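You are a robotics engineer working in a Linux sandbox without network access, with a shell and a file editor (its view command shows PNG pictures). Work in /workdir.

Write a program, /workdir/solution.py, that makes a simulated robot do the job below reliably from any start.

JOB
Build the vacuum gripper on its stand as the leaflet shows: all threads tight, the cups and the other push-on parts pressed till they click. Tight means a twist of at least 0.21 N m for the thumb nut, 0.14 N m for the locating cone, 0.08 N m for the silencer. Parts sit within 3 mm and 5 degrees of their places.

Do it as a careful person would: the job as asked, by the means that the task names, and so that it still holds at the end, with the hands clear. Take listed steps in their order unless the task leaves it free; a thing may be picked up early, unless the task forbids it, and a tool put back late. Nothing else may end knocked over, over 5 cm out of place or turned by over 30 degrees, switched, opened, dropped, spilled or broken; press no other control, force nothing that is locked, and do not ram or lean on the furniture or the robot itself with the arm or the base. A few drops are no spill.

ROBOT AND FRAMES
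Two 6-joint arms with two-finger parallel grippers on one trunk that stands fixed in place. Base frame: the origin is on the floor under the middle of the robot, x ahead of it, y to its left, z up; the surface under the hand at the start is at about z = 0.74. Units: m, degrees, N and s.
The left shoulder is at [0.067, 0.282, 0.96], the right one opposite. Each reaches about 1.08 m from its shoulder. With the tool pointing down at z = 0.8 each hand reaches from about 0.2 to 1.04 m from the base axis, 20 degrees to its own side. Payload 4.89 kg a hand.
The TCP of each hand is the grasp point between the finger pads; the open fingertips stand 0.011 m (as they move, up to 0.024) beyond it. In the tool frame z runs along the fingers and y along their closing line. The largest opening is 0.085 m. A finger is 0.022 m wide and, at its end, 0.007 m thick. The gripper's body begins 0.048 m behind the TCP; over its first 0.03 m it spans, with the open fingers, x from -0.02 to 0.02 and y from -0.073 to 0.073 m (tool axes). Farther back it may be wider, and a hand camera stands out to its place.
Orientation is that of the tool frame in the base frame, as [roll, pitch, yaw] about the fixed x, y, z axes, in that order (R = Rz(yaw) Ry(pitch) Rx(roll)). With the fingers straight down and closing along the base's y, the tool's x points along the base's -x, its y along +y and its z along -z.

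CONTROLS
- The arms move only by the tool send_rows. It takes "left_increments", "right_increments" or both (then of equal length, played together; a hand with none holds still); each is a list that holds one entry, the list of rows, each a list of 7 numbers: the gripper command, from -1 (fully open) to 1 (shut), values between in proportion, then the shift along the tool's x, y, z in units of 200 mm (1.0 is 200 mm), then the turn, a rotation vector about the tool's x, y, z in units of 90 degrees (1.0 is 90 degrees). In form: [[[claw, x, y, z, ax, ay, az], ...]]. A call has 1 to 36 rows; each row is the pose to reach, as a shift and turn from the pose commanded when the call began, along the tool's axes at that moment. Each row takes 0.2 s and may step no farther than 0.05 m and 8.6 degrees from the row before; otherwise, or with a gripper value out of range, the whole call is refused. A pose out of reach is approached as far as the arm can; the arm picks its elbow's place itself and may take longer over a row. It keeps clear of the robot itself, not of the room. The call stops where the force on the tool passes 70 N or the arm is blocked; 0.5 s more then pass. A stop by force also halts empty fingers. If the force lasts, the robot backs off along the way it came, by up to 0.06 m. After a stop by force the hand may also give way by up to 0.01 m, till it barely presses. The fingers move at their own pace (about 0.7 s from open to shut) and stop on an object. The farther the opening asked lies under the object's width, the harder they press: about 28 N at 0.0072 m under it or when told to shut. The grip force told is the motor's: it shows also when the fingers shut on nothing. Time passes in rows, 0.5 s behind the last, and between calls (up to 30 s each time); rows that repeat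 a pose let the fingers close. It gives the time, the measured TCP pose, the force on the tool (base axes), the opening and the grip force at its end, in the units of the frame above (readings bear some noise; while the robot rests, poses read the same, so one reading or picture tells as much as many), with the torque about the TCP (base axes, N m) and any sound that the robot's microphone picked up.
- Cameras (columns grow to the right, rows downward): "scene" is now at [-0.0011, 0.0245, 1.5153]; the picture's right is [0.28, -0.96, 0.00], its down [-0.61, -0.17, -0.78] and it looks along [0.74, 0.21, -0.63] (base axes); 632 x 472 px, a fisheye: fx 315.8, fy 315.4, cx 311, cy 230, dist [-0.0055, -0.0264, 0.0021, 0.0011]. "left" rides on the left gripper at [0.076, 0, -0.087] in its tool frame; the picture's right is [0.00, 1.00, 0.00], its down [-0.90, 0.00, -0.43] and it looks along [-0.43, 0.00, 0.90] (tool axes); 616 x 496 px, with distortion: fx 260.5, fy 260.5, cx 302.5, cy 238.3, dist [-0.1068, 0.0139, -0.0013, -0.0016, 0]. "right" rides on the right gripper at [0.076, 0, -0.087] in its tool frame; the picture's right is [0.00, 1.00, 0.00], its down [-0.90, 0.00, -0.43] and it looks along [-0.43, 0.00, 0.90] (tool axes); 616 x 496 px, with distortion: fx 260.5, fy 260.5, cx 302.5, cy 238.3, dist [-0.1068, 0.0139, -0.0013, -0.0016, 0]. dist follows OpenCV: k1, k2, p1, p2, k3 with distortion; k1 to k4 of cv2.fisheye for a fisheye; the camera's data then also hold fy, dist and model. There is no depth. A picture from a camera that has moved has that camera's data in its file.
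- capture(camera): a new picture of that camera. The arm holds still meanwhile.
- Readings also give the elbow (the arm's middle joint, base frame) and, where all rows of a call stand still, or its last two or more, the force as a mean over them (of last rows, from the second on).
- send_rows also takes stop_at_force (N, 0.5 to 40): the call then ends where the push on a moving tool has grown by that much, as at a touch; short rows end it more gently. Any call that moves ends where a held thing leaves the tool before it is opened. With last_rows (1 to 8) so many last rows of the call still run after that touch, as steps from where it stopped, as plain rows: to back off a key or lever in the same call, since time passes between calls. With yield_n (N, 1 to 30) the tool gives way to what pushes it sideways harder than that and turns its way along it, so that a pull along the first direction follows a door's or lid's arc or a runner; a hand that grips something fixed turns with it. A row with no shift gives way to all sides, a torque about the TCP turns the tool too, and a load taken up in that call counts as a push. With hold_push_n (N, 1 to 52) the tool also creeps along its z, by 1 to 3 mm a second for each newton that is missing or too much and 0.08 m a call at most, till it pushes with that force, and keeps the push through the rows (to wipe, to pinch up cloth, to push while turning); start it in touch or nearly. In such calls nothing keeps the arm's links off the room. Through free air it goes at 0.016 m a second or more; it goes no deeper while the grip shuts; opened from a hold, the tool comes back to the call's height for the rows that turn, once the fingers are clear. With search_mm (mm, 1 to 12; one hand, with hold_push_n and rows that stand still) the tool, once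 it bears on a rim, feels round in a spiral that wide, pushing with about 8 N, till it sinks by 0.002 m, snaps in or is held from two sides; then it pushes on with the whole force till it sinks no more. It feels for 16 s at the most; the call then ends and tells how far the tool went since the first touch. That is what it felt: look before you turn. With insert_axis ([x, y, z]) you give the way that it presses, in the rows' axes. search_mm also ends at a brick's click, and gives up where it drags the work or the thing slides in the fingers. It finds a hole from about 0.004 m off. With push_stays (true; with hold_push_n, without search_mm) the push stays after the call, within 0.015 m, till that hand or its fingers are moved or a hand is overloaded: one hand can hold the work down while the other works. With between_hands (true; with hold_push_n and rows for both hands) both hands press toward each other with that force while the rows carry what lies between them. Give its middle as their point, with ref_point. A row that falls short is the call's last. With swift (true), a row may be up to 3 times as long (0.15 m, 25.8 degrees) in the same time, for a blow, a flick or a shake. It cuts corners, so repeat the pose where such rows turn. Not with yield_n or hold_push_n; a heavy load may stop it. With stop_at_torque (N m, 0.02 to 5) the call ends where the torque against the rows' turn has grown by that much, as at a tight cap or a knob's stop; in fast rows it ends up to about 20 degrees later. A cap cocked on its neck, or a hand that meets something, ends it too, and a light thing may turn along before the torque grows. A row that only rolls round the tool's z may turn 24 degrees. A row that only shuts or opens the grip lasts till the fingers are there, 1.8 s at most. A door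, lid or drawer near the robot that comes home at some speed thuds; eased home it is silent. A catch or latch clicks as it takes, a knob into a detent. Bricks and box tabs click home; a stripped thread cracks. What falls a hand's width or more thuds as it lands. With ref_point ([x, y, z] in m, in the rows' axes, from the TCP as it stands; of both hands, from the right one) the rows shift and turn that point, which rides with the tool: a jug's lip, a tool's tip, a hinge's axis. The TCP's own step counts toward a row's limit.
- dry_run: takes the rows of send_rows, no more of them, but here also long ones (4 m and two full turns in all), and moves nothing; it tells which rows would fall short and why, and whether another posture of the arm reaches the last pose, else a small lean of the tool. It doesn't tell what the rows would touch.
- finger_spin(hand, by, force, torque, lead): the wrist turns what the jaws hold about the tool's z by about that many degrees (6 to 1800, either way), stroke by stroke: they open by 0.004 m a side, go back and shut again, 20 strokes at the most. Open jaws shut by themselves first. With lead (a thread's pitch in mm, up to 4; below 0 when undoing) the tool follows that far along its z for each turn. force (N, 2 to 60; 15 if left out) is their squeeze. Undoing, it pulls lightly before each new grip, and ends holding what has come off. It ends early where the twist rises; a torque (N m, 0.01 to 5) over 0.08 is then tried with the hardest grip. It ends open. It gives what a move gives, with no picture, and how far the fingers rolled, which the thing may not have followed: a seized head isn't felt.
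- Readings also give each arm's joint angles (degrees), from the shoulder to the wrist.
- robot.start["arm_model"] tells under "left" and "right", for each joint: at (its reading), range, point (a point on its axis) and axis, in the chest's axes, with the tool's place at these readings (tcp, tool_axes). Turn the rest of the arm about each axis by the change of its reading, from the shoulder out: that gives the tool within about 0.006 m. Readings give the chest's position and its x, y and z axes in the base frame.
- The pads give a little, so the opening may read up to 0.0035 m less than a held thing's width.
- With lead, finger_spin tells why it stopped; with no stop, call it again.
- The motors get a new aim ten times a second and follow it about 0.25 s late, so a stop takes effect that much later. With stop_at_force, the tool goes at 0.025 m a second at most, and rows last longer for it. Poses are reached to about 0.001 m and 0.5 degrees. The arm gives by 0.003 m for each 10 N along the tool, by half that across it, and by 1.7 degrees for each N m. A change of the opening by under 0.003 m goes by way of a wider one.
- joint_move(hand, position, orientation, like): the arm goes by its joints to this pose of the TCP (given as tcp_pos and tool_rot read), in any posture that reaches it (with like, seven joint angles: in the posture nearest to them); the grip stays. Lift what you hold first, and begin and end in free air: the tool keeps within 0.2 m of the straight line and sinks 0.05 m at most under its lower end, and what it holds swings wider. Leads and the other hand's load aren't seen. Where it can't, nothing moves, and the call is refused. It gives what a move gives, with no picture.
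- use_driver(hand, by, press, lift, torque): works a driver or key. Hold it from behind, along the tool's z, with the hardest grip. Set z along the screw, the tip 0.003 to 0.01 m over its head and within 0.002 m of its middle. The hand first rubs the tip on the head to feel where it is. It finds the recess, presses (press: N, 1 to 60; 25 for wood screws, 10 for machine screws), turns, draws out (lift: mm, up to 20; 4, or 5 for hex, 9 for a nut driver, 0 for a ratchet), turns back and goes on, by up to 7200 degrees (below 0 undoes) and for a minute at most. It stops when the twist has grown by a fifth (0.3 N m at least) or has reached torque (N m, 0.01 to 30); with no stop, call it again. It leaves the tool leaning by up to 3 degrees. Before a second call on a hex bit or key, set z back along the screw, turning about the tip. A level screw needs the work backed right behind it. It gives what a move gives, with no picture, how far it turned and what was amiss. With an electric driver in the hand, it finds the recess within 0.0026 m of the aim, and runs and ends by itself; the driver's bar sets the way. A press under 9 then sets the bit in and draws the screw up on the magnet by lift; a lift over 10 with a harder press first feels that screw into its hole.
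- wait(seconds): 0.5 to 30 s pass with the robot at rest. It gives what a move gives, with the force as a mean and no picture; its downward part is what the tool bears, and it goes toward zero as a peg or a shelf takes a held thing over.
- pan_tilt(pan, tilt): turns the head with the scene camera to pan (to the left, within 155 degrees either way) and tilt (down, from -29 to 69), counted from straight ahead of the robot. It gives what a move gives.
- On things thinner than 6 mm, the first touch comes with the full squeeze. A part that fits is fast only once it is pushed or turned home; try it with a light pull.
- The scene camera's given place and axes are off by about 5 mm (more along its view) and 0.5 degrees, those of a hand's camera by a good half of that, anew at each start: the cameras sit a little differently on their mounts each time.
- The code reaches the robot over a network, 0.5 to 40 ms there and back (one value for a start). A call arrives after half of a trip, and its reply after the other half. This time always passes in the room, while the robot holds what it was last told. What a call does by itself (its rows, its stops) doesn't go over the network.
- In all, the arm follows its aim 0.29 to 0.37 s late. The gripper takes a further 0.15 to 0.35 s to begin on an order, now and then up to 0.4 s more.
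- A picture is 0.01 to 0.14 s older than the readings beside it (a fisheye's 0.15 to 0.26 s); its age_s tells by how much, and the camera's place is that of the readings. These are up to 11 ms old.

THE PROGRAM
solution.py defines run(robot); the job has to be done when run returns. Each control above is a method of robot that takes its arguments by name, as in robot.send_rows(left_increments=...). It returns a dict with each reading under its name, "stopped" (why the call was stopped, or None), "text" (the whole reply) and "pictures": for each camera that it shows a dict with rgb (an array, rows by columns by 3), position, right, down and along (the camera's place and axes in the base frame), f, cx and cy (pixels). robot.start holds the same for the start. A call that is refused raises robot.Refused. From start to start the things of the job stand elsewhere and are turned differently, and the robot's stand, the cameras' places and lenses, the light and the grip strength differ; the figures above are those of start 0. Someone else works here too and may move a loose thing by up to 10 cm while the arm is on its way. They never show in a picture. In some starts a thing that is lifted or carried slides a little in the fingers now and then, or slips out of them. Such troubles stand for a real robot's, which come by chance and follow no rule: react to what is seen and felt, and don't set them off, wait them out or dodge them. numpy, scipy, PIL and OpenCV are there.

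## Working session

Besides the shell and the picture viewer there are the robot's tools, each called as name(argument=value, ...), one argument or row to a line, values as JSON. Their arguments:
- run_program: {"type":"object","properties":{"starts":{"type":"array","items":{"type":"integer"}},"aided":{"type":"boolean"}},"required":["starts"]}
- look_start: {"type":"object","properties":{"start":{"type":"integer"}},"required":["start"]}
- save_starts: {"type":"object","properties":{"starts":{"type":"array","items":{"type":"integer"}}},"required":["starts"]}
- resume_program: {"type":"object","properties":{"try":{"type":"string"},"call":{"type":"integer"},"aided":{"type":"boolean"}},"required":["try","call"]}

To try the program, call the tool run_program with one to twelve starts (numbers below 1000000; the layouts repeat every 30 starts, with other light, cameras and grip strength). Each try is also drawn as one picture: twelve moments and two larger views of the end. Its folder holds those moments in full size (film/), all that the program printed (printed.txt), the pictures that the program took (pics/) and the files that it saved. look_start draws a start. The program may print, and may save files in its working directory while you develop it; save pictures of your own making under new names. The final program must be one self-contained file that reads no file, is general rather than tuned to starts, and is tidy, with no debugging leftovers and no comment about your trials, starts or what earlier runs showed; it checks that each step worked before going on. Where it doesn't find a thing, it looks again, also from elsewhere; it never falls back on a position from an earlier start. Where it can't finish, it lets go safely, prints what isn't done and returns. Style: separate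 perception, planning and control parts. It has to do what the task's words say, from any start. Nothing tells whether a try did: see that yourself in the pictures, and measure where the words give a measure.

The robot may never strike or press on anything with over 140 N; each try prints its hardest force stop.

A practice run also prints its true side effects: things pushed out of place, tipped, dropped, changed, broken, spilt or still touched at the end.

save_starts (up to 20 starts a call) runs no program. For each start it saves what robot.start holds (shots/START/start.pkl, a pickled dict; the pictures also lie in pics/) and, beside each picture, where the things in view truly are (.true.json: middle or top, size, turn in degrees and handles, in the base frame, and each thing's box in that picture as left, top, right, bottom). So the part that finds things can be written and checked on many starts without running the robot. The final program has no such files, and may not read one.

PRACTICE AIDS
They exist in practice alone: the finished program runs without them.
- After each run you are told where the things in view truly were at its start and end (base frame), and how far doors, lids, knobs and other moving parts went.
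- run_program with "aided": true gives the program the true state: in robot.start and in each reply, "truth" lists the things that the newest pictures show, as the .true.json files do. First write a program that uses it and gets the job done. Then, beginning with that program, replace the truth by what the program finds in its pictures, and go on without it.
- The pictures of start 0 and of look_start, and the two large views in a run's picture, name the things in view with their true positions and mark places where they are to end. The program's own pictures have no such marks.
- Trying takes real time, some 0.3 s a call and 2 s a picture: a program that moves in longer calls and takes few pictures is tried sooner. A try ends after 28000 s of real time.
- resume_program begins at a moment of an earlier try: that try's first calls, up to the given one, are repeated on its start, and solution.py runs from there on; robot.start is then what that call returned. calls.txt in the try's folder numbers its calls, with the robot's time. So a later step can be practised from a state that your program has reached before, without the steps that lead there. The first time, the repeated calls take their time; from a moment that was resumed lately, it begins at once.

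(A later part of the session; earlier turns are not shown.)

View /workdir/runs/032_start118/film.png

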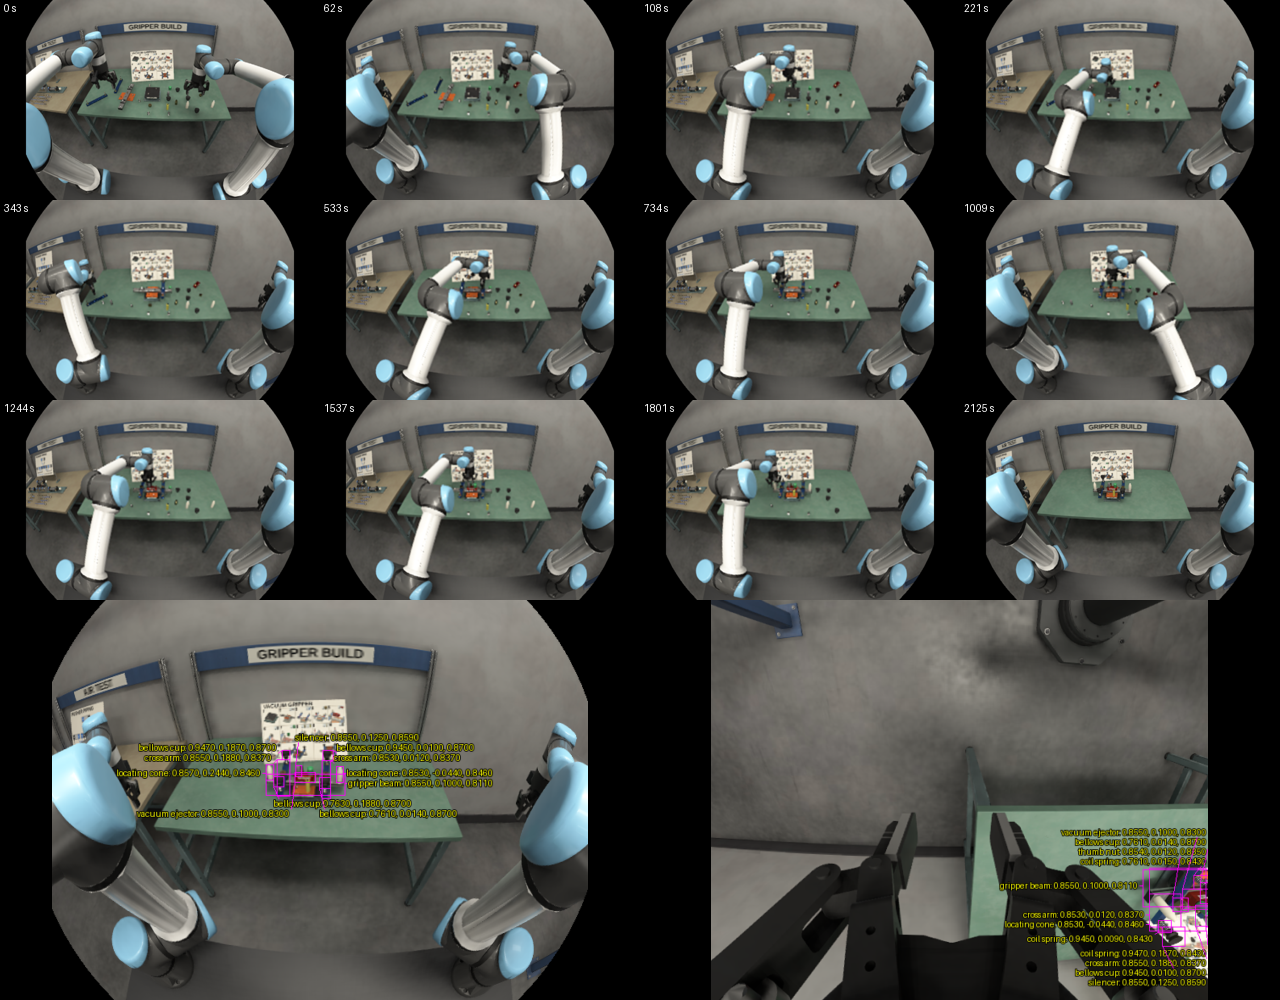

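```bash
cd /workdir; ls runs/032_start121 runs/032_start121/film; ls runs/032_start121/pics | wc -l; tail -5 runs/032_start121/calls.txt; cat p/f_job.py
```

```text
runs/032_start121:
calls.txt
film
film.png
pics
printed.txt
solution.py

runs/032_start121/film:
00_0s.png
01_90s.png
02_245s.png
03_385s.png
04_736s.png
05_1131s.png
06_1552s.png
07_2118s.png
08_2887s.png
09_3384s.png
10_3951s.png
11_4417s.png
1162
2641 4406.4 s wait
2642 4406.4 s capture
2643 4411.2 s send_rows
2644 4415.4 s send_rows
2645 4416.7 s send_rows


# ======================================================================================
# The job
# ======================================================================================

class Stuck(Exception):
    """There is no way on."""


class Job:
    """Works through the leaflet, and takes stock anew whenever it is unsure where things are."""

    MOVES, MISHAPS, DEAD_ENDS = 150, 30, 3
    TWIST_MARGIN = 1.2
    RING = np.array([(math.cos(angle), math.sin(angle), 0) for angle in np.radians((0, 180, 60, 240, 120, 300))])
    PROBES = np.zeros((1, 3)), np.vstack([np.zeros(3), 0.0012 * RING]), 0.0022 * RING

    def __init__(self, robot):
        self.hands = {side: Hand(robot, side) for side in SIDES}
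        self.scene = Scene()
        self.planner = Planner({side: hand.arm for side, hand in self.hands.items()}, self.scene)
        self.navigators = {hand: Navigator(hand.arm, self.scene) for hand in self.hands.values()}
        self.done, self.unsure = [], True
        self.mishaps = self.dead_ends = 0
        self.handled = self.way_back = None
        self.ways_out = {}

    @property
    def to_do(self):
        return [step for step in STEPS if step not in self.done]

    def work(self):
        for _ in range(self.MOVES):
            try:
                if self.unsure:
                    self.let_go()
                    self.survey()
                if not self.to_do:
                    return
                self.advance(self.to_do[0])
            except Mishap as mishap:
                self.note(mishap)
        raise Stuck("it took too many moves")

    def note(self, mishap):
        """Stops trusting what a mishap may have changed."""
        print(f"Taking stock again, because {mishap}.")
        self.scene.forget(self.handled)
        self.handled, self.unsure, self.mishaps = None, True, self.mishaps + 1
        for hand in self.hands.values():
            self.done = [step for step in self.done
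                         if step.joint != "click" or all(distance(self.scene.seat(step), place) > 0.04 for place in hand.pops)]
            hand.pops.clear()
        if self.mishaps > self.MISHAPS:
            raise Stuck("too many things went wrong")

    def advance(self, step):
        """Makes one move toward getting a step done."""
        move = self.planner.move_for(step)
        self.dead_ends = 0 if move else self.dead_ends + 1
        if move is None:
            raise (Stuck if self.dead_ends >= self.DEAD_ENDS else Mishap)(f"no way was found to fit the {step.name}")
        hand, self.handled = self.hands[move.side], move.part
        if isinstance(move, Sweep):
            self.sweep(hand, move)
        elif move.entry is not None:
            self.fetch(hand, move)
        elif self.take(hand, move):
            if move.step:
                self.build(hand, move)
            else:
                self.set_down(hand, move)
        self.handled = None

    # Looking round

    def survey(self):
        """Finds all things, from new viewpoints as long as one is missing."""
        for attempt in range(3):
            views = [view for hand, navigator in self.navigators.items() for view in self.tour(hand, navigator.over_bench(attempt))]
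            if self.scene.stand is None:
                if not find_fixtures(views, self.scene):
                    continue
                views += self.circle_stand()
                orient_stand(views, self.scene)
                find_parts(views, self.scene, [hand.camera for hand in self.hands.values()])
            elif attempt == 0:
                views += self.circle_stand()
                check_parts(views, self.scene)
                self.done = [step for step in self.done if step in self.scene.built]
            for kind in self.scene.lacking():
                any(kind not in self.scene.lacking() or self.examine(suspect) is kind for suspect in suspects(views, self.scene, kind))
            if not self.scene.lacking():
                break
        if self.scene.stand is None:
            raise Stuck("the stand was not found")
        self.unsure = self.planner.site_clear = False

    def tour(self, hand, poses):
        views = []
        for pose in poses:
            self.travel(hand, pose, FULL_OPENING)
            views.append(hand.look())
        return views

    def circle_stand(self):
        return [view for hand, navigator in reversed(self.navigators.items()) for view in self.tour(hand, navigator.round_stand())]

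    def look_closely(self, thing):
        hand = max(self.hands.values(), key=lambda hand: hand.arm.slack(tool_pose(thing.middle, 0)))
        return self.tour(hand, self.navigators[hand].round_about(thing))

    def examine(self, suspect):
        """Looks closely at what may be a missing part, and tells of which kind it is."""
        self.scene.loose.append(suspect)
        try:
            views = self.look_closely(suspect)
        finally:
            self.scene.forget(suspect)
        part = identify(views, self.scene)
        if part:
            self.scene.add(part)
        return part and part.kind

    def look(self, hand):
        """Takes a picture, and notes if a loose part in it has been moved."""
        view = hand.look()
        self.unsure |= any(part is not hand.part and view.shows_bench_for(part) for part in self.scene.loose)
        return view

    # Getting about

    def travel(self, hand, goal, gap=None):
        """Brings a hand to a pose, with the other one out of the way."""
        for other, navigator in self.navigators.items():
            if other is not hand and distance(other.aim, navigator.parking) > 0.02:
                self.fly(other, navigator.parking)
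        self.fly(hand, goal, gap)

    def fly(self, hand, goal, gap=None):
        route = self.navigators[hand].route(hand.aim, goal, gap or hand.gap, hand.part, hand.hold)
        hand.claw = claw_for(gap) if gap else hand.claw
        hand.follow(route)

    @staticmethod
    def clearance(tool, gap, part):
        """How far the tool has to rise for its fingertips to be over a part."""
        return part.hull[:, 2].max() + 0.008 - apply(tool, hand_points(gap))[:, 2].min()

    @staticmethod
    def rise(hand, by):
        hand.follow(list(hand.arm.drawn_in(line(hand.aim, raised(hand.aim, by), 0.02))))

    def let_go(self):
        """Puts back what a hand still carries, and lifts the hands clear."""
        for hand in self.hands.values():
            if hand.part and self.way_back is not None:
                goal, self.way_back = self.way_back, None
                self.lower(hand, goal)
            if hand.grip and hand.pinch > 2:
                hand.open_to(hand.grip.opening)
            if hand in self.ways_out:
                hand.follow(self.ways_out.pop(hand))
            if hand.aim[2, 3] < TABLE + 0.19:
                self.rise(hand, TABLE + 0.2 - hand.aim[2, 3])

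    def finish(self):
        """Leaves the hands empty and clear."""
        for _ in range(3):
            try:
                self.let_go()
                for hand, navigator in self.navigators.items():
                    self.fly(hand, navigator.parking)
                return
            except Mishap as mishap:
                print(f"While clearing the hands, {mishap}.")

    # Moving the parts

    def take(self, hand, move):
        """Grips a part. Tells False if things have changed, so that the move has to be planned anew."""
        part, grip, believed = move.part, move.grip, move.part.pose
        tool, loose = move.start @ grip.tool, part in self.scene.loose
        lift = self.clearance(tool, grip.opening, part) + max(TABLE + LOOSE_TOP - part.hull[:, 2].max() - 0.008, 0)
        self.travel(hand, hand.arm.drawn_in(raised(tool, lift)), grip.opening)
        views = [self.look(hand)]
        if loose and not track_loose(views, self.scene, part):
            raise Mishap(f"the {part.kind.name} is not where it was")
        shift = part.middle - apply(believed, part.kind.middle)
        start = shifted(move.start, shift) if part.kind.round and part.standing else part.pose @ inverse(believed) @ move.start
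        if self.unsure or np.linalg.norm(apply(start, part.kind.hull) - apply(move.start, part.kind.hull), axis=1).max() > 0.004:
            self.planner.site_clear = False
            return False
        self.way_back = None if not loose else start if part.standing else move.goal
        part.pose, tool = start, start @ grip.tool
        hand.settle(hand.arm.drawn_in(shifted(tool, way_up(tool) * self.clearance(tool, grip.opening, part)), 0.001), [(0, 0, 0)], 0.0012)
        if hand.feel(tool, 0.005, 4) and hand.tool[2, 3] > tool[2, 3] + 0.003:
            self.planner.failed.append((hand.side, tool))
            raise Mishap(f"the fingers met something on their way to the {part.kind.name}")
        hand.heard.clear()
        gently = move.step and (move.step.delicate or move.step.joint == "thread" and not loose)
        hand.close_on(part, grip, LIGHT_GRIP if gently else HARDEST_GRIP)
        return True

    def watch_load(self, hand, view, sideways=False):
        """Finds how far the carried part has slid in the fingers."""
        part, slack = hand.part, (0.4, 0.2, 1, 0.3, 1.5, 0.3)
        track_shift([view], self.scene.without(part), part, np.arange(-part.kind.slide, 0.0021, 0.001)[:, None] * UP, slack, hand.tool)
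        if sideways:
            track_shift([view], self.scene.without(part), part, np.arange(-0.006, 0.0061, 0.002)[:, None] * hand.tool[:3, 0], slack, hand.tool)
        hand.hold = inverse(view.tool) @ part.pose

    def release(self, hand, pose):
        """Opens the fingers and lifts them off the part, which is left at this pose."""
        part = hand.part or self.handled
        hand.open_to(hand.grip.opening)
        part.pose = pose
        self.rise(hand, self.clearance(hand.aim, hand.grip.opening, part))

    def lower(self, hand, goal):
        """Puts the carried part on the bench."""
        part = hand.part
        self.travel(hand, hand.arm.drawn_in(raised(goal, part.kind.slide + 0.005) @ inverse(hand.hold)))
        self.watch_load(hand, self.look(hand))
        tool = goal @ inverse(hand.hold)
        if hand.feel(raised(tool, 0.008), 0.005, 4) and hand.tool[2, 3] > tool[2, 3] + 0.015:
            raise Mishap(f"the spot for the {part.kind.name} is taken")
        hand.feel(raised(tool, -min(0.003, self.planner.headroom(tool, hand.gap, part) - 0.001)), 0.0015)
        self.release(hand, shifted(goal, (part.pose - goal)[:3, 3] * (1, 1, 0)))

    def set_down(self, hand, move):
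        """Moves a part to a spot on the bench. One that had fallen is then examined anew, with all that it lay on."""
        self.lower(hand, move.goal)
        if move.entry is not None or not Thing(move.part.kind, move.start).standing:
            self.scene.forget(move.part)
            self.unsure = True
        elif not track_loose([self.look(hand)], self.scene, move.part):
            raise Mishap(f"the {move.part.kind.name} did not stay where it was put")

    def reach_in(self, hand, entry, tool, gap):
        """Feels its way into a nook, along the tool's axis."""
        self.planner.failed.append((hand.side, tool))
        self.planner.rescues += 1
        self.travel(hand, entry, gap)
        hand.settle(entry, [(0, 0, 0)], 0.0012)
        self.ways_out[hand], self.way_back = [entry], None
        if hand.feel(tool, 0.004, 4) and np.linalg.norm((hand.tool - tool)[:3, 3]) > 0.004:
            raise Mishap("the fingers met something on their way into a nook")

    def fetch(self, hand, move):
        """Draws a part out of a nook, and puts it down in the open."""
        move.part.pose = move.start
        self.reach_in(hand, move.entry, move.start @ move.grip.tool, move.grip.opening)
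        hand.close_on(move.part, move.grip, HARDEST_GRIP)
        if hand.feel(move.entry, 0.004, 10):
            raise Mishap(f"the {move.part.kind.name} is caught")
        self.ways_out, self.way_back = {}, move.goal
        self.set_down(hand, move)

    def sweep(self, hand, move):
        """Pushes a part out of a place where it can't be gripped. It is then looked for anew."""
        self.reach_in(hand, move.entry, move.start, move.gap)
        self.ways_out[hand] = [move.start, move.entry]
        hand.feel(move.goal, 0.004, 6)
        self.scene.forget(move.part)
        self.unsure = True

    # Joining the parts

    def build(self, hand, move):
        step, part = move.step, move.part
        fresh = step not in self.scene.built
        if fresh:
            self.mate(hand, move)
        if step.joint == "thread":
            self.screw(hand, step)
        elif step.joint == "click":
            self.click(hand, step, fresh)
        else:
            self.push_home(hand, step)
        seat = self.scene.seat(step)
        self.release(hand, seat @ frame(turn=(0, 0, heading((inverse(seat) @ part.pose)[:, 0]))))
        self.inspect(hand, step)
        self.done.append(step)

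    def mate(self, hand, move):
        """Brings the carried part over its pin and slips it on, feeling round for the pin if need be."""
        step, part = move.step, move.part
        turn = inverse(self.scene.seat(step)) @ move.goal
        turn[:3, 3] = 0
        marks = [(0, 0, 0)] if part.kind.round else [(-0.04, 0, 0), (0.04, 0, 0)]
        for attempt, probes in enumerate(self.PROBES):
            over = hand.arm.drawn_in(raised(self.scene.seat(step) @ turn, step.entry + part.kind.slide + 0.005) @ inverse(hand.hold), 0.001)
            if attempt:
                hand.follow([over])
            else:
                self.travel(hand, over)
            view = self.look(hand)
            track_assembly([view], self.scene, step)
            self.watch_load(hand, view, attempt > 0)
            seated, rim = self.scene.seat(step) @ turn @ inverse(hand.hold), step.entry
            depth = min(0.002, self.planner.headroom(seated, hand.gap, part) - 0.001)
            if hand.feel(raised(seated, rim + 0.003), 0.004) and self.height(hand, step) > rim + 0.004:
                continue
            for probe in probes:
                hand.settle(raised(shifted(seated, probe), rim + 0.002), apply(hand.hold, marks))
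                if self.slip_on(hand, step, raised(shifted(seated, probe), -depth)):
                    return
                rim = max(step.entry, self.height(hand, step))
                hand.follow([raised(hand.aim, 0.003)])
        raise Mishap(f"the {step.name} did not go on its pin")

    def slip_on(self, hand, step, tool):
        """Lowers the carried part toward a pose, and tells whether its pin has taken it."""
        pace = 0.0006 if step.delicate else 0.0015
        hand.heard.clear()
        try:
            hand.feel(tool, pace)
            if not self.is_on_pin(hand, step):
                hand.feel(tool, pace) if step.delicate else hand.press(4)
        finally:
            if hand.part and self.is_on_pin(hand, step):
                self.scene.loose.remove(hand.part)
                self.scene.built[step], self.way_back = hand.part, None
        return step in self.scene.built

    def is_on_pin(self, hand, step):
        return self.height(hand, step) < step.entry - 0.0025

    def height(self, hand, step):
        """How far the carried part is above its seat."""
        return (hand.tool @ hand.hold - self.scene.seat(step))[2, 3]

    def push_home(self, hand, step):
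        """Takes a part that only rests as far down its pin as the fingers can follow."""
        for _ in range(4):
            depth = min(self.height(hand, step), self.planner.headroom(hand.tool, hand.gap, hand.part) - 0.001)
            if depth > 0.002:
                hand.feel(raised(hand.aim, -depth), 0.0015, 5)
        if step.joint == "rest":
            hand.press(10)

    @staticmethod
    def click(hand, step, fresh):
        """Presses ever harder till a part clicks. One that was on its pin before may have clicked already."""
        for force in (5, 9, 14, 20) if fresh or not step.delicate else (5, 9):
            if "snap" not in hand.heard:
                hand.press(force)
        if fresh and "snap" not in hand.heard:
            raise Mishap(f"the {step.name} did not click")

    def screw(self, hand, step):
        """Runs a part down its thread stroke by stroke, and tightens it with no harder a grip than it needs."""
        hand.axis = self.scene.seat(step)[:3, 3]
        for stroke in range(math.ceil(step.entry / MM / step.lead) + 4):
            if self.run_down(hand, pushing=stroke == 0 and not step.delicate):
                break
            self.regrip(hand, step, LIGHT_GRIP)
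        else:
            raise Mishap(f"the {step.name} did not come down its thread")
        twist = self.tighten(hand, step, 7)
        for force in (FIRM_GRIP, HARDEST_GRIP, HARDEST_GRIP):
            if twist < self.TWIST_MARGIN * step.torque:
                self.regrip(hand, step, force)
                twist = max(twist, self.tighten(hand, step, 16))
        if twist < step.torque:
            raise Mishap(f"the {step.name} did not get tight")

    @staticmethod
    def run_down(hand, pushing):
        """Makes one stroke of the wrist, and tells whether it met a lasting twist."""
        while (room := hand.arm.roll(hand.aim) + 135) > 10:
            if hand.turn(min(room, 80), pushing) > 0.07 and np.mean([hand.turn(3) for _ in range(4)]) > 0.07:
                return True
        return False

    def tighten(self, hand, step, nudges):
        """Turns on in small steps till a part is tight, and gives the twist that it has had beyond all noise."""
        twists, assured = [], 0.0
        while len(twists) < nudges and assured < self.TWIST_MARGIN * step.torque:
            twists.append(hand.turn(3))
            assured = max(assured, *(np.mean(twists[-count:]) - 0.05 / math.sqrt(count) for count in range(1, len(twists) + 1)))
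        return assured

    def regrip(self, hand, step, force):
        """Takes a new grip on a threaded part, right on its axis and with the wrist wound back."""
        hand.open_to(hand.grip.opening)
        height = (self.scene.seat(step) @ hand.grip.tool)[2, 3]
        tool = tool_pose((*hand.axis[:2], height), hand.arm.azimuth(hand.aim) + 160)
        hand.spin_to(tool)
        hand.settle(tool, [(0, 0, 0)], 0.0005 if step.delicate else 0.001)
        hand.squeeze(hand.grip.width, force)

    def inspect(self, hand, step):
        """Makes sure by eye that a part sits on its seat."""
        part, views = self.scene.built[step], [self.look(hand)]
        if not is_seated(views, self.scene, step):
            views += self.look_closely(part)
            if not is_seated(views, self.scene, step):
                raise Mishap(f"the {step.name} is not seen on its seat")
        if not part.kind.round:
            refine(views, [Body([part], (0.5, 0.5, 0, 0, 0, 2), part.pose)], self.scene.things, (6, 4, 2))


def run(robot):
    job = Job(robot)
    try:
        job.work()
    except Stuck as reason:
        print(f"Stopping, because {reason}.")
    job.finish()
    print("Not done: " + ", ".join(step.name for step in job.to_do) + "." if job.to_do else "The gripper is built.")
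```

```bash
cd /workdir && cat p/b_kit.py p/e_control.py
```

```text
# ======================================================================================
# The kit: what the things look like, and where the leaflet puts them
# ======================================================================================

class Box:
    """A block with its edges along the axes of its thing."""

    def __init__(self, paint, xs, ys, zs):
        self.paint = paint
        self.low, self.high = np.sort([xs, ys, zs]).T * MM
        self.faces = np.prod(self.high - self.low) / (self.high - self.low)
        self.area = 2 * self.faces.sum()

    def skin(self, count, chance):
        """Random points on the surface, with their normals."""
        points = chance.uniform(self.low, self.high, (count, 3))
        normals = np.eye(3)[chance.choice(3, count, p=self.faces / self.faces.sum())] * chance.choice([-1, 1], (count, 1))
        return np.where(normals > 0, self.high, np.where(normals < 0, self.low, points)), normals

    def depth(self, eye, rays, grow=0.0):
        """After how many lengths of each ray it enters the solid; infinite for a miss."""
        enter, leave = 0.0, np.inf
        for axis in range(3):
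            along = np.where(rays[..., axis] == 0, 1e-9, rays[..., axis])
            a, b = (self.low[axis] - grow - eye[..., axis]) / along, (self.high[axis] + grow - eye[..., axis]) / along
            enter, leave = np.maximum(enter, np.minimum(a, b)), np.minimum(leave, np.maximum(a, b))
        return np.where(enter < leave, enter, np.inf)

    def edges(self, eye):
        """Rows of point, tangent and weight along the edges that face the eye."""
        rows = [np.zeros((0, 7))]
        for axis, first, second in itertools.product(range(3), (0, 1), (0, 1)):
            sides = ((axis + 1) % 3, first), ((axis + 2) % 3, second)
            facing = sum(eye[k] > self.high[k] if upper else eye[k] < self.low[k] for k, upper in sides)
            if facing:
                count = max(1, int((self.high - self.low)[axis] / 0.003))
                share = np.zeros((count, 3))
                share[:, axis] = (np.arange(count) + 0.5) / count
                for k, upper in sides:
                    share[:, k] = upper
                rows.append(np.c_[self.low + share * (self.high - self.low), np.tile(np.eye(3)[axis], (count, 1)),
                                  np.full(count, 1.0 if facing == 1 else 0.3)])
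        return np.vstack(rows)


class Turned:
    """A solid of revolution about an upright axis, from its radii at rising heights."""

    def __init__(self, paint, profile, x=0.0, y=0.0):
        self.paint = paint
        self.axis = np.array([x, y, 0.0]) * MM
        self.profile = np.array([(0, profile[0][1]), *profile, (0, profile[-1][1])], float) * MM
        radius = self.profile[:, 0].max()
        self.low = self.axis + (-radius, -radius, self.profile[0, 1])
        self.high = self.axis + (radius, radius, self.profile[-1, 1])
        self.steps = np.diff(self.profile, axis=0)
        self.area = np.pi * (self.profile[1:, 0] + self.profile[:-1, 0]) @ np.hypot(*self.steps.T)

    def _points(self, radius, height, angle):
        return self.axis + np.c_[radius * np.cos(angle), radius * np.sin(angle), height + 0 * angle]

    def skin(self, count, chance):
        share = np.linspace(0, 1, 40, endpoint=False)[:, None, None]
        line = (self.profile[:-1] + share * self.steps).transpose(1, 0, 2).reshape(-1, 2)
        swept = np.cumsum(line[:, 0] * np.repeat(np.hypot(*self.steps.T), 40))
        picks = np.searchsorted(swept, (np.arange(count) + chance.random()) / max(count, 1) * swept[-1])
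        (radius, height), band = line[picks].T, picks // 40
        angle = 2.39996 * np.arange(count)
        outward, rise = (self.steps[band] / np.hypot(*self.steps[band].T)[:, None]).T
        return self._points(radius, height, angle), np.c_[rise * np.cos(angle), rise * np.sin(angle), -outward]

    def depth(self, eye, rays, grow=0.0):
        x, y, z = np.moveaxis(eye - self.axis, -1, 0)
        dx, dy, dz = np.moveaxis(rays, -1, 0)
        dz = np.where(dz == 0, 1e-9, dz)
        nearest = np.inf
        for (radius, foot), (outward, rise) in zip(self.profile, self.steps):
            if rise > 0:
                a, b = (foot - grow - z) / dz, (foot + rise + grow - z) / dz
                enter, leave = np.maximum(np.minimum(a, b), 0), np.maximum(a, b)
                slope = outward / (rise + 2 * max(grow, 0))
                wide, widening = radius + grow + slope * (z - foot + max(grow, 0)), slope * dz
                square, linear = dx * dx + dy * dy - widening ** 2, x * dx + y * dy - wide * widening
                constant = x * x + y * y - wide ** 2
                with np.errstate(all="ignore"):
                    side = constant / (np.sqrt(linear ** 2 - square * constant) - linear)
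                hit = np.where((square * enter + 2 * linear) * enter + constant < 0, enter, side)
                nearest = np.minimum(nearest, np.where((hit >= enter) & (hit < leave), hit, np.inf))
        return nearest

    def edges(self, eye):
        x, y, z = eye - self.axis
        away, toward = math.hypot(x, y) + 1e-9, math.atan2(y, x)
        rows = [np.zeros((0, 7))]
        for index, (radius, height) in enumerate(self.profile[1:-1], 1):
            angle = np.linspace(0, 2 * np.pi, max(12, int(radius * 4000)), endpoint=False)
            below, above = (rise * (away * np.cos(angle - toward) - radius) > outward * (z - height)
                            for outward, rise in self.steps[index - 1:index + 1])
            angle = angle[below != above]
            rows.append(np.c_[self._points(radius, height, angle), -np.sin(angle), np.cos(angle), 0 * angle, 1 + 0 * angle])
            outward, rise = self.steps[index]
            cosine = (radius + outward * (z - height) / rise) / away if rise > 0 else 1
            share = np.arange(0.0007, rise, 0.0015) / max(rise, 1e-9)
            for side in (-1, 1) if abs(cosine) < 1 else ():
                angle = toward + side * math.acos(cosine) + 0 * share
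                rows.append(np.c_[self._points(radius + share * outward, height + share * rise, angle),
                                  outward * np.cos(angle), outward * np.sin(angle), rise + 0 * angle, 1 + 0 * angle])
        return np.vstack(rows)


def stud(paint, x, y, radius, foot, top):
    return Turned(paint, [(radius, foot), (radius, top - 0.7), (radius - 0.7, top)], x, y)


def hole(x, y, radius, level):
    return Turned("dark", [(radius, level), (radius, level + 0.05)], x, y)


def bore(radius):
    """The mouth of the hole in a part's foot."""
    return hole(0, 0, radius, -0.05)


class Kind:
    """A shape that stands on z = 0. The pads take it across its y, `width` apart, with the fingertips
    `grip` over its foot; it may `slide` so far down between them and still be held.
    `keys` are the solids that tell its two ends apart; `tilts` are those at which it can rest."""

    def __init__(self, name, solids, keys=(), width=0.0, grip=0.0, tilts=(0, 90, 180)):
        self.name, self.solids, self.keys = name, [*solids, *keys], list(keys)
        self.width, self.grip, self.tilts = width * MM, grip * MM, tilts
        self.slide = float(np.clip(solids[0].high[2] - self.grip, 0.015, 0.026))
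        self.round = isinstance(solids[0], Turned)
        self.low = np.min([solid.low for solid in self.solids], axis=0)
        self.high = np.max([solid.high for solid in self.solids], axis=0)
        self.middle = (self.low + self.high) / 2
        self.radius = float(np.linalg.norm(self.high - self.middle))
        self.end_for_end = frame(2 * self.middle, (0, 180, 0))
        self.hull = self.skin(600)[0]
        self.samples = self.skin(round(50 + 1800 * self.radius))

    def skin(self, count):
        """Points on the outside, their normals and their paints."""
        chance, area = np.random.default_rng(0), sum(solid.area for solid in self.solids)
        pieces = []
        for solid in self.solids:
            points, normals = solid.skin(round(count * solid.area / area), chance)
            free = self.depth(points + 0.00002 * normals, normals) > 0
            pieces.append((points[free], normals[free], np.full(free.sum(), list(PAINTS).index(solid.paint))))
        return [np.concatenate(column) for column in zip(*pieces)]

    def depth(self, eye, rays, grow=0.0):
        return functools.reduce(np.minimum, (solid.depth(eye, rays, grow) for solid in self.solids))

    def resting(self, tilt=0.0):
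        """Its pose when it is tilted about its x and lies on z = 0."""
        pose = frame(turn=(tilt, 0, 0)) @ frame(-self.middle * (1, 1, tilt != 0))
        return raised(pose, -apply(pose, self.hull)[:, 2].min())


@dataclass(eq=False)
class Thing:
    kind: Kind
    pose: np.ndarray

    @property
    def middle(self):
        return apply(self.pose, self.kind.middle)

    @property
    def tilt(self):
        return math.degrees(math.acos(np.clip(self.pose[2, 2], -1, 1)))

    @property
    def hull(self):
        return apply(self.pose, self.kind.hull)

    @property
    def footprint(self):
        """Its shadow, just above the bench."""
        return self.hull * (1, 1, 0) + (TABLE + 0.002) * UP

    @property
    def standing(self):
        return self.tilt < 3 and self.pose[2, 3] < TABLE + 0.002

    def depth(self, eye, rays, grow=0.0):
        return self.kind.depth(apply(inverse(self.pose), eye), rays @ self.pose[:3, :3], grow)


#PAINTS#

STAND = Kind("stand", [
    Box("dark", (-60, 60), (-66, 66), (32.5, 43.5)), Box("teal", (-68.8, 68.8), (-66.7, 66.7), (0, 4.6)),
    Turned("dark", [(35, 4.6), (35, 32.5)]),
], keys=[Turned("steel", [(radius, 43.5), (radius, 57), (radius - 1.4, 57), (radius - 1.4, 59.3)], x, y) for radius, x, y in ((5, -30, -35), (3.5, 30, 35))])
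LEAFLET = Kind("leaflet", [Box("paper", (-216, 216), (0, 2), (0, 303))], tilts=(-28,))
PROP = Kind("leaflet's prop", [Box("paper", (-216, 216), (2, 170), (0, 200))])
BEAM = Kind("beam", [
    Box("orange", (-45, 45), (-65, 65), (0, 5.6)), Box("bar", (-160.4, 160.4), (-17.5, 17.5), (5.6, 25.3)),
    *[stud("steel", 88 * side, 0, 3.9, 25.3, 51.1) for side in (-1, 1)],
    *[stud("steel", 144 * side, 0, 3.7, 25.3, 34.9) for side in (-1, 1)],
    *[Box("dark", (x + 14 * side, x + 18.9 * side), (-17.5, 17.5), (25.3, 33.6)) for x in (-88, 88) for side in (-1, 1)],
], keys=[
    hole(-30, -35, 5.5, 5.6), hole(30, 35, 4, 5.6), stud("brass", -18, 50, 4.9, 5.6, 16.6), stud("steel", 18, -50, 3.9, 5.6, 16.6),
    stud("steel", -25, 0, 2.9, 25.3, 35.3), stud("steel", 25, 0, 4.8, 25.3, 35.3),
], width=36, grip=10, tilts=(0,))
CROSS_ARM = Kind("cross arm", [
    Box("blue", (-107.8, 107.8), (-12.9, 12.9), (0, 13.3)), hole(0, 0, 4.7, 13.3),
    *[Turned("steel", [(5.4, 18), (5.4, 42.7)], 92 * side) for side in (-1, 1)],
    *[stud("brass", 92 * side, 0, 3.1, 42.7, 51.6) for side in (-1, 1)],
    *[Turned("brass", [(9, 13.3), (9, 18)], 92 * side) for side in (-1, 1)],
], width=26, grip=4, tilts=(0, 90, 180))
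EJECTOR = Kind("ejector", [Box("red", (-39.6, 39.6), (-14.6, 14.6), (0, 26.7))],
               keys=[stud("brass", -25, 0, 2.9, 26.7, 36.7), stud("steel", 25, 0, 4.7, 26.7, 36.7)], width=30, grip=7, tilts=(0, 90, -90, 180))
NUT = Kind("thumb nut", [Turned("brass", [(9.1, 0), (9.1, 6), (13.4, 6), (13.4, 19)]), hole(0, 0, 4.2, 19), bore(4.2)], width=27.5, grip=4)
SILENCER = Kind("silencer", [Turned("grey", [(10.3, 0), (10.3, 30.7), (8, 39.3)]), bore(3.6)], width=20.7, grip=10)
FILTER = Kind("filter", [Turned("green", [(12.8, 0), (12.8, 28.7), (9, 33)]), bore(5.5)], width=26, grip=7)
PLUG = Kind("plug", [Turned("brass", [(10.2, 0), (10.2, 29.2), (6.5, 32.2), (6.5, 36.9), (7.6, 38.9), (7.6, 41.9), (5.6, 44.9)]), bore(5.5)],
            width=20.7, grip=12)
SENSOR = Kind("sensor", [Turned("yellow", [(8.9, 0), (8.9, 53), (6.9, 55)]), hole(0, 0, 6, 55), bore(4.5)], width=17.7, grip=20)
CONE = Kind("cone", [Turned("white", [(11.9, 0), (11.9, 49.7), (3.9, 69.6)]), bore(4.5)], width=24, grip=24, tilts=(0, 90))
SPRING = Kind("spring", [Turned("coil", [(8, 0), (8, 23)])], width=17.2, grip=5, tilts=(0, 90))
CUP = Kind("cup", [Turned("dark", [(11.1, 0), (11.1, 5.6), (17.3, 15.2), (10.8, 24.6), (19.5, 28.5), (19.5, 29.5)])],
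           width=35.5, grip=7)


FULL_OPENING = 0.085


def gripper(gap):
    """The hand's outline at this opening, in the tool's frame."""
    half, tip = gap / MM / 2, fingertip(gap) / MM
    pieces = [(11, (half, half + 7), (tip - 38, tip)), (11, (half, half + 13), (tip - 38, tip - 6)),
              (14, (half, half + 32), (tip - 52, tip - 38)), (20, (min(half, 20), half + 14), (-95, tip - 50))]
    widths, fronts = np.linspace(half + 32, max(half + 32, 63 + half / 4), 4), np.linspace(tip - 50, -63, 4)
    pieces += [(15, (half, width), (-95, front)) for width, front in zip(widths[1:], fronts)]
    fingers = [Box("dark", (-x, x), np.multiply(ys, side), zs) for x, ys, zs in pieces for side in (-1, 1)]
    return fingers + [Box("dark", (-20, 20), (-38, 38), (-97, -48)), Box("dark", (-38, 38), (-38, 38), (-160, -97)),
                      Box("dark", (-56, -30), (-17, 17), (-122, -82))]


CAMERA_HOUSING = [Box("dark", (62, 92), (-25, 25), (-110, -82)), Box("dark", (38, 62), (-20, 20), (-112, -90))]


@dataclass(eq=False)
class Step:
    """One part of the leaflet: it goes to `seat` on the part of the step `host`, over a pin that rises
    `entry` above the seat. The joint is "rest", "loose", "click" or "thread"."""
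    name: str
    kind: Kind
    host: "Step"
    seat: np.ndarray
    joint: str
    entry: float
    torque: float = 0.0
    lead: float = 0.0

    @property
    def delicate(self):
        """Whether the part goes on a push-on part, which a hard grip could lever off."""
        return self.host is not None and self.host.joint == "click"


def leaflet_steps():
    def step(name, kind, host, place, joint, entry, turn=0, **thread):
        steps.append(Step(name, kind, host, frame(np.array(place) * MM, (0, 0, turn)), joint, entry * MM, **thread))
        return steps[-1]

    steps, ends = [], {"right": 1, "left": -1}
    beam = step("beam", BEAM, None, (0, 0, 45), "rest", 15)
    arms = {end: step(f"{end} cross arm", CROSS_ARM, beam, (88 * sign, 0, 26), "loose", 26, 90) for end, sign in ends.items()}
    for end, sign in ends.items():
        step(f"{end} thumb nut", NUT, beam, (88 * sign, 0, 40), "thread", 12, torque=0.21, lead=1.25)
    ejector = step("ejector", EJECTOR, beam, (0, 0, 26), "click", 10)
    step("silencer", SILENCER, ejector, (-25, 0, 27.5), "thread", 10, torque=0.08, lead=1.0)
    step("filter", FILTER, ejector, (25, 0, 27.5), "click", 10)
    step("plug", PLUG, beam, (-18, 50, 6), "click", 11)
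    step("sensor", SENSOR, beam, (18, -50, 6), "click", 10)
    for end, sign in ends.items():
        step(f"{end} cone", CONE, beam, (144 * sign, 0, 26), "thread", 10, torque=0.14, lead=1.25)
    for kind, height, joint, entry in ((SPRING, 20, "loose", 32), (CUP, 44, "click", 8.5)):
        for (end, arm), number in itertools.product(arms.items(), (1, 2)):
            step(f"{kind.name} {number} on the {end} cross arm", kind, arm, (92 * (-1) ** number, 0, height), joint, entry)
    return steps


STEPS = leaflet_steps()


class Scene:
    """What is known to be where."""

    def __init__(self):
        self.bench = self.stand = None
        self.fixtures, self.loose, self.built = [], [], {}

    @property
    def things(self):
        return [*self.fixtures, *([self.stand] if self.stand else []), *self.built.values(), *self.loose]

    def without(self, *things):
        return [thing for thing in self.things if thing not in things]

    def host(self, step):
        return self.built[step.host] if step.host else self.stand

    def seat(self, step):
        """Where a step's part belongs, also while its host is not yet in place."""
        if step.host and step.host not in self.built:
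            return self.seat(step.host) @ step.seat
        return self.host(step).pose @ step.seat

    def carried_by(self, step):
        """A step's part and all that is built on it."""
        return [self.built[step], *(thing for other in self.built if other.host is step for thing in self.carried_by(other))]

    def to_come(self, before=None):
        """The parts that are still to be built, up to the last of a kind, at their seats."""
        last = max(index for index, step in enumerate(STEPS) if before in (None, step.kind))
        return [Thing(step.kind, self.seat(step)) for step in STEPS[:last + (before is None)] if step not in self.built]

    def lacking(self):
        """The kinds of the parts whose whereabouts are not known."""
        kinds = [step.kind for step in STEPS if step not in self.built]
        for part in self.loose:
            kinds.remove(part.kind)
        return kinds

    def free_seats(self, kind):
        return [step for step in STEPS if step.kind is kind and step not in self.built and step.host in (None, *self.built)]

    def add(self, part):
        """Enters a part: as built if it sits on a free seat's pin."""
        for step in self.free_seats(part.kind):
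            off = inverse(self.seat(step)) @ part.pose
            square = part.kind.round or (abs(off[0, 0]) if part.kind is CROSS_ARM else off[0, 0]) > 0.99
            if square and part.tilt < 7 and math.hypot(*off[:2, 3]) < 0.0025 and -0.005 < off[2, 3] < step.entry - 0.002:
                self.built[step] = part
                return
        self.loose.append(part)

    def forget(self, thing):
        """Counts a part as missing, unless others are built on it."""
        hosts = [step.host for step in self.built]
        self.loose = [part for part in self.loose if part is not thing]
        self.built = {step: part for step, part in self.built.items() if part is not thing or step in hosts}

    def inland(self, points):
        """How far points lie inside the bench's edge."""
        return (self.bench.kind.high - abs(apply(inverse(self.bench.pose), points)))[..., :2].min(-1)


class Relief:
    """For each spot of the bench, the heights of the things' tops and of their undersides."""

    CELL, CORNER, SHAPE = 0.002, np.array([0.3, -0.95]), (560, 950)

    def __init__(self, things):
        self.things, self._widened = list(things), {}
        self.heights = np.maximum(2 - self._depths(2.0, -UP), np.float32(TABLE))

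    def _depths(self, level, way):
        depths = np.full(self.SHAPE, np.inf, np.float32)
        for thing in self.things:
            cells = np.unravel_index(self.cells(thing.hull), self.SHAPE)
            window = tuple(slice(max(index.min() - 8, 0), min(index.max() + 9, size)) for index, size in zip(cells, self.SHAPE))
            x, y = np.mgrid[window] * self.CELL + self.CORNER[:, None, None]
            depths[window] = np.minimum(depths[window], thing.depth(np.dstack([x, y, np.full(x.shape, level)]), way))
        return depths

    def undersides(self):
        return self._depths(0.0, UP)

    def _room(self):
        return cv2.distanceTransform((self.heights <= TABLE + MM).astype(np.uint8), cv2.DIST_L2, 5) * self.CELL

    def cells(self, points):
        row, column = (np.clip((points[..., k] - self.CORNER[k]) / self.CELL + 0.5, 0, self.SHAPE[k] - 1).astype(np.int32) for k in (0, 1))
        return row * self.SHAPE[1] + column

    def _spread(self, layer, margin):
        """The greatest value of the tops, or the least of the undersides, within the margin of each cell."""
        if (layer, margin) not in self._widened:
            disc = cv2.getStructuringElement(cv2.MORPH_ELLIPSE, (2 * round(max(margin, 0) / self.CELL) + 1,) * 2)
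            self._widened[layer, margin] = cv2.dilate(self.heights, disc) if layer == "tops" else cv2.erode(self.undersides, disc)
        return self._widened[layer, margin]

    def tops(self, cells, margin):
        return self._spread("tops", margin).take(cells)

    def overlap(self, points, margin):
        """By how much each set of points has to rise to clear all that lies within the margin beside it."""
        return (self.tops(self.cells(points), margin) - points[..., 2]).max(-1)

    def meets(self, points, margin):
        """Which points lie in the bench or within the margin of a thing; with a margin below zero, so deep inside it."""
        cells, heights = self.cells(points), points[..., 2]
        beneath = heights < self._spread("undersides", margin).take(cells) - margin
        return heights < np.where(beneath, TABLE, self.tops(cells, margin)) + min(margin, MM)

    def room(self, points):
        """The level distance from each point to the nearest thing."""
        return self._room.take(self.cells(points))


# ======================================================================================
# Control
# ======================================================================================

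LIGHT_GRIP, FIRM_GRIP, HARDEST_GRIP = 14, 22, math.inf
PAD_GIVE = 0.0072 / 28      # per newton of the grip


class Mishap(Exception):
    """Something did not go as planned."""


class Hand:
    """Moves one hand, and keeps what it feels and hears.

    Rows count from the commanded pose, which no reading tells: `aim` estimates it and `doubt` is its variance.
    `part` is the thing in the fingers, `grip` the way it was taken and `hold` its pose in the tool's frame.
    `axis` is the place that the tool has lately turned round, and `play` how far the fingers shut before they press."""

    def __init__(self, robot, side):
        self.robot, self.side, self.arm = robot, side, Arm(robot.start, side)
        self.claw, self.play, self.heard, self.pops = -1.0, 0.0, [], []
        self.part = self.grip = self.hold = self.axis = None
        self._read(robot.start)
        self.aim, self.doubt = self.tool, 1.0
        self.camera = Camera(robot.start["pictures"][side], self.tool)

    def _read(self, reply):
        self.tool = frame(reply[f"{self.side}_tcp_pos"])
        self.tool[:3, :3] = Rotation.from_euler("xyz", reply[f"{self.side}_tool_rot"], degrees=True).as_matrix()
        self.gap, self.pinch = reply[f"{self.side}_finger_gap"], reply[f"{self.side}_gripper_force"]
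        self.twist = -np.dot(reply[f"{self.side}_moment"], self.tool[:3, 2])
        self.stopped = reply["stopped"] or ""
        self.heard += re.findall(r"\w+", " ".join(re.findall(r"heard: (.*)", reply["text"])))

    def _call(self, control, aim=None, **arguments):
        """Calls a control of the robot; `aim` is the commanded pose behind it, if nothing interferes."""
        try:
            reply = control(**arguments)
        except self.robot.Refused as refusal:
            raise Mishap(f"the robot refused: {refusal}") from refusal
        self._read(reply)
        if aim is None or self.stopped or np.linalg.norm((aim - self.tool)[:3, 3]) > 0.01:
            self.aim, self.doubt = self.tool, 1.0
        else:
            self.doubt += (np.linalg.norm((aim - self.aim)[:3, 3]) / 0.2) ** 2 + 0.05
            self.aim = aim
            if np.linalg.norm((aim - self.tool)[:3, 3]) < 0.002:
                self.doubt /= self.doubt + 1
                self._trust_reading(self.doubt)
        if self.part:
            part, self.part.pose = self.part, self.tool @ self.hold
            if self.gap < self.grip.width / 2 or "left the tool" in self.stopped:
                self.part = None
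                raise Mishap(f"the {part.kind.name} has left the fingers")
        if "pop" in self.heard:
            self.heard.clear()
            self.pops.append(self.tool)
            raise Mishap("a part was heard to pop off")
        return reply

    def _trust_reading(self, share):
        miss = inverse(self.aim) @ self.tool
        self.aim = self.aim @ frame(share * miss[:3, 3], share * turn_of(miss))

    def _rows(self, poses, **options):
        rows = [[self.claw, *(step[:3, 3] / 0.2).tolist(), *(turn_of(step) / 90).tolist()] for step in inverse(self.aim) @ np.array(poses)]
        self._call(self.robot.send_rows, None if {"hold_push_n", "yield_n"} & options.keys() else poses[-1], **{f"{self.side}_increments": [rows]}, **options)
        if "limit" in self.stopped:
            raise Mishap(f"the {self.side} hand ran into something")

    def follow(self, poses):
        """Goes through free air."""
        poses = [pose for a, b in zip([self.aim, *poses], poses) for pose in line(a, b, 0.046, 8.2)]
        for first in range(0, len(poses), 20):
            self._rows(poses[first:first + 20])
            if self.stopped:
                raise Mishap(f"the {self.side} hand was stopped: {self.stopped}")
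        if np.linalg.norm((poses[-1] - self.tool)[:3, 3]) > 0.015:
            raise Mishap(f"the {self.side} hand fell short")

    def settle(self, goal, marks, tolerance=0.0004):
        """Goes to a pose close by, till the marks (points in the tool's frame) stand right over their places."""
        for attempt in range(5):
            self._trust_reading(0.5 if attempt else 0.0)
            self.follow([goal])
            if np.linalg.norm((apply(self.tool, marks) - apply(goal, marks))[:, :2], axis=1).max() < tolerance:
                break

    def feel(self, goal, step, force=3.0):
        """Goes straight toward a pose, and tells whether it touched something on the way."""
        poses = line(self.aim, goal, step)
        for first in range(0, len(poses), 36):
            self._rows(poses[first:first + 36], stop_at_force=force)
            if self.stopped:
                return True
        return False

    def press(self, force, rows=4):
        """Pushes straight down."""
        self._rows([self.aim] * rows, hold_push_n=force, insert_axis=(-self.aim[2, :3]).tolist())

    def turn(self, by, pushing=False):
        """Screws on by some degrees, giving way to where the thread leads. Gives the twist at the end."""
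        pivot = frame(apply(self.hold, self.part.kind.middle) * (1, 1, 0) if self.part else (0, 0, 0))
        turns = line(pivot, pivot @ frame(turn=(0, 0, by)), 1.0, 10)
        self._rows(self.aim @ turns @ inverse(pivot), yield_n=1, **({"hold_push_n": 3} if pushing else {}))
        self.axis = self.axis + by / 240 * ((self.tool @ pivot)[:3, 3] - self.axis)
        return self.twist

    def spin_to(self, goal):
        """Rolls the open fingers round to a pose that is nearly on the tool's axis."""
        ends = self.arm.coordinates(self.aim), self.arm.coordinates(goal)
        poses = tool_poses(np.linspace(*ends, 2 + int(abs(ends[1][3] - ends[0][3]) / 8))[1:])
        self.follow(list(poses))

    def squeeze(self, width, force):
        """Shuts the fingers on something of this width, and makes sure that it is between them. A light grip is tuned by its reading."""
        play = self.play
        for _ in range(3):
            self.claw = claw_for(width - force * PAD_GIVE - play)
            if force == HARDEST_GRIP:
                self._rows([self.aim])
            else:
                self._rows([self.aim] * 10, yield_n=1)
            if force > LIGHT_GRIP or abs(self.pinch - force) < 3:
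                break
            play += (force - self.pinch) * PAD_GIVE
        if abs(self.gap - width) > 0.004 or self.pinch < 3:
            self.open_to(width + FINGER_ROOM)
            raise Mishap("the fingers did not close on the part as they should")
        self.play = play

    def close_on(self, part, grip, force):
        """Takes hold of a part; the pads centre and align it along their closing line."""
        self.squeeze(grip.width, force)
        seen, hold = inverse(self.tool) @ part.pose, inverse(grip.tool)
        hold = frame(turn=(0, turn_of(seen @ grip.tool)[1], 0)) @ hold
        self.hold = shifted(hold, apply(seen, part.kind.middle) * (1, 0, 1) - apply(hold, part.kind.middle))
        self.part, self.grip = part, grip

    def open_to(self, gap):
        self.part, self.claw = None, claw_for(gap)
        self._rows([self.aim])

    def look(self):
        self._call(self.robot.wait, self.aim, seconds=0.5)
        return View(self.camera, self.robot.capture(camera=self.side)["pictures"][self.side]["rgb"], self.tool, self.gap)


def claw_for(gap):
    return float(np.clip(1 - 2 * gap / FULL_OPENING, -1, 1))
```

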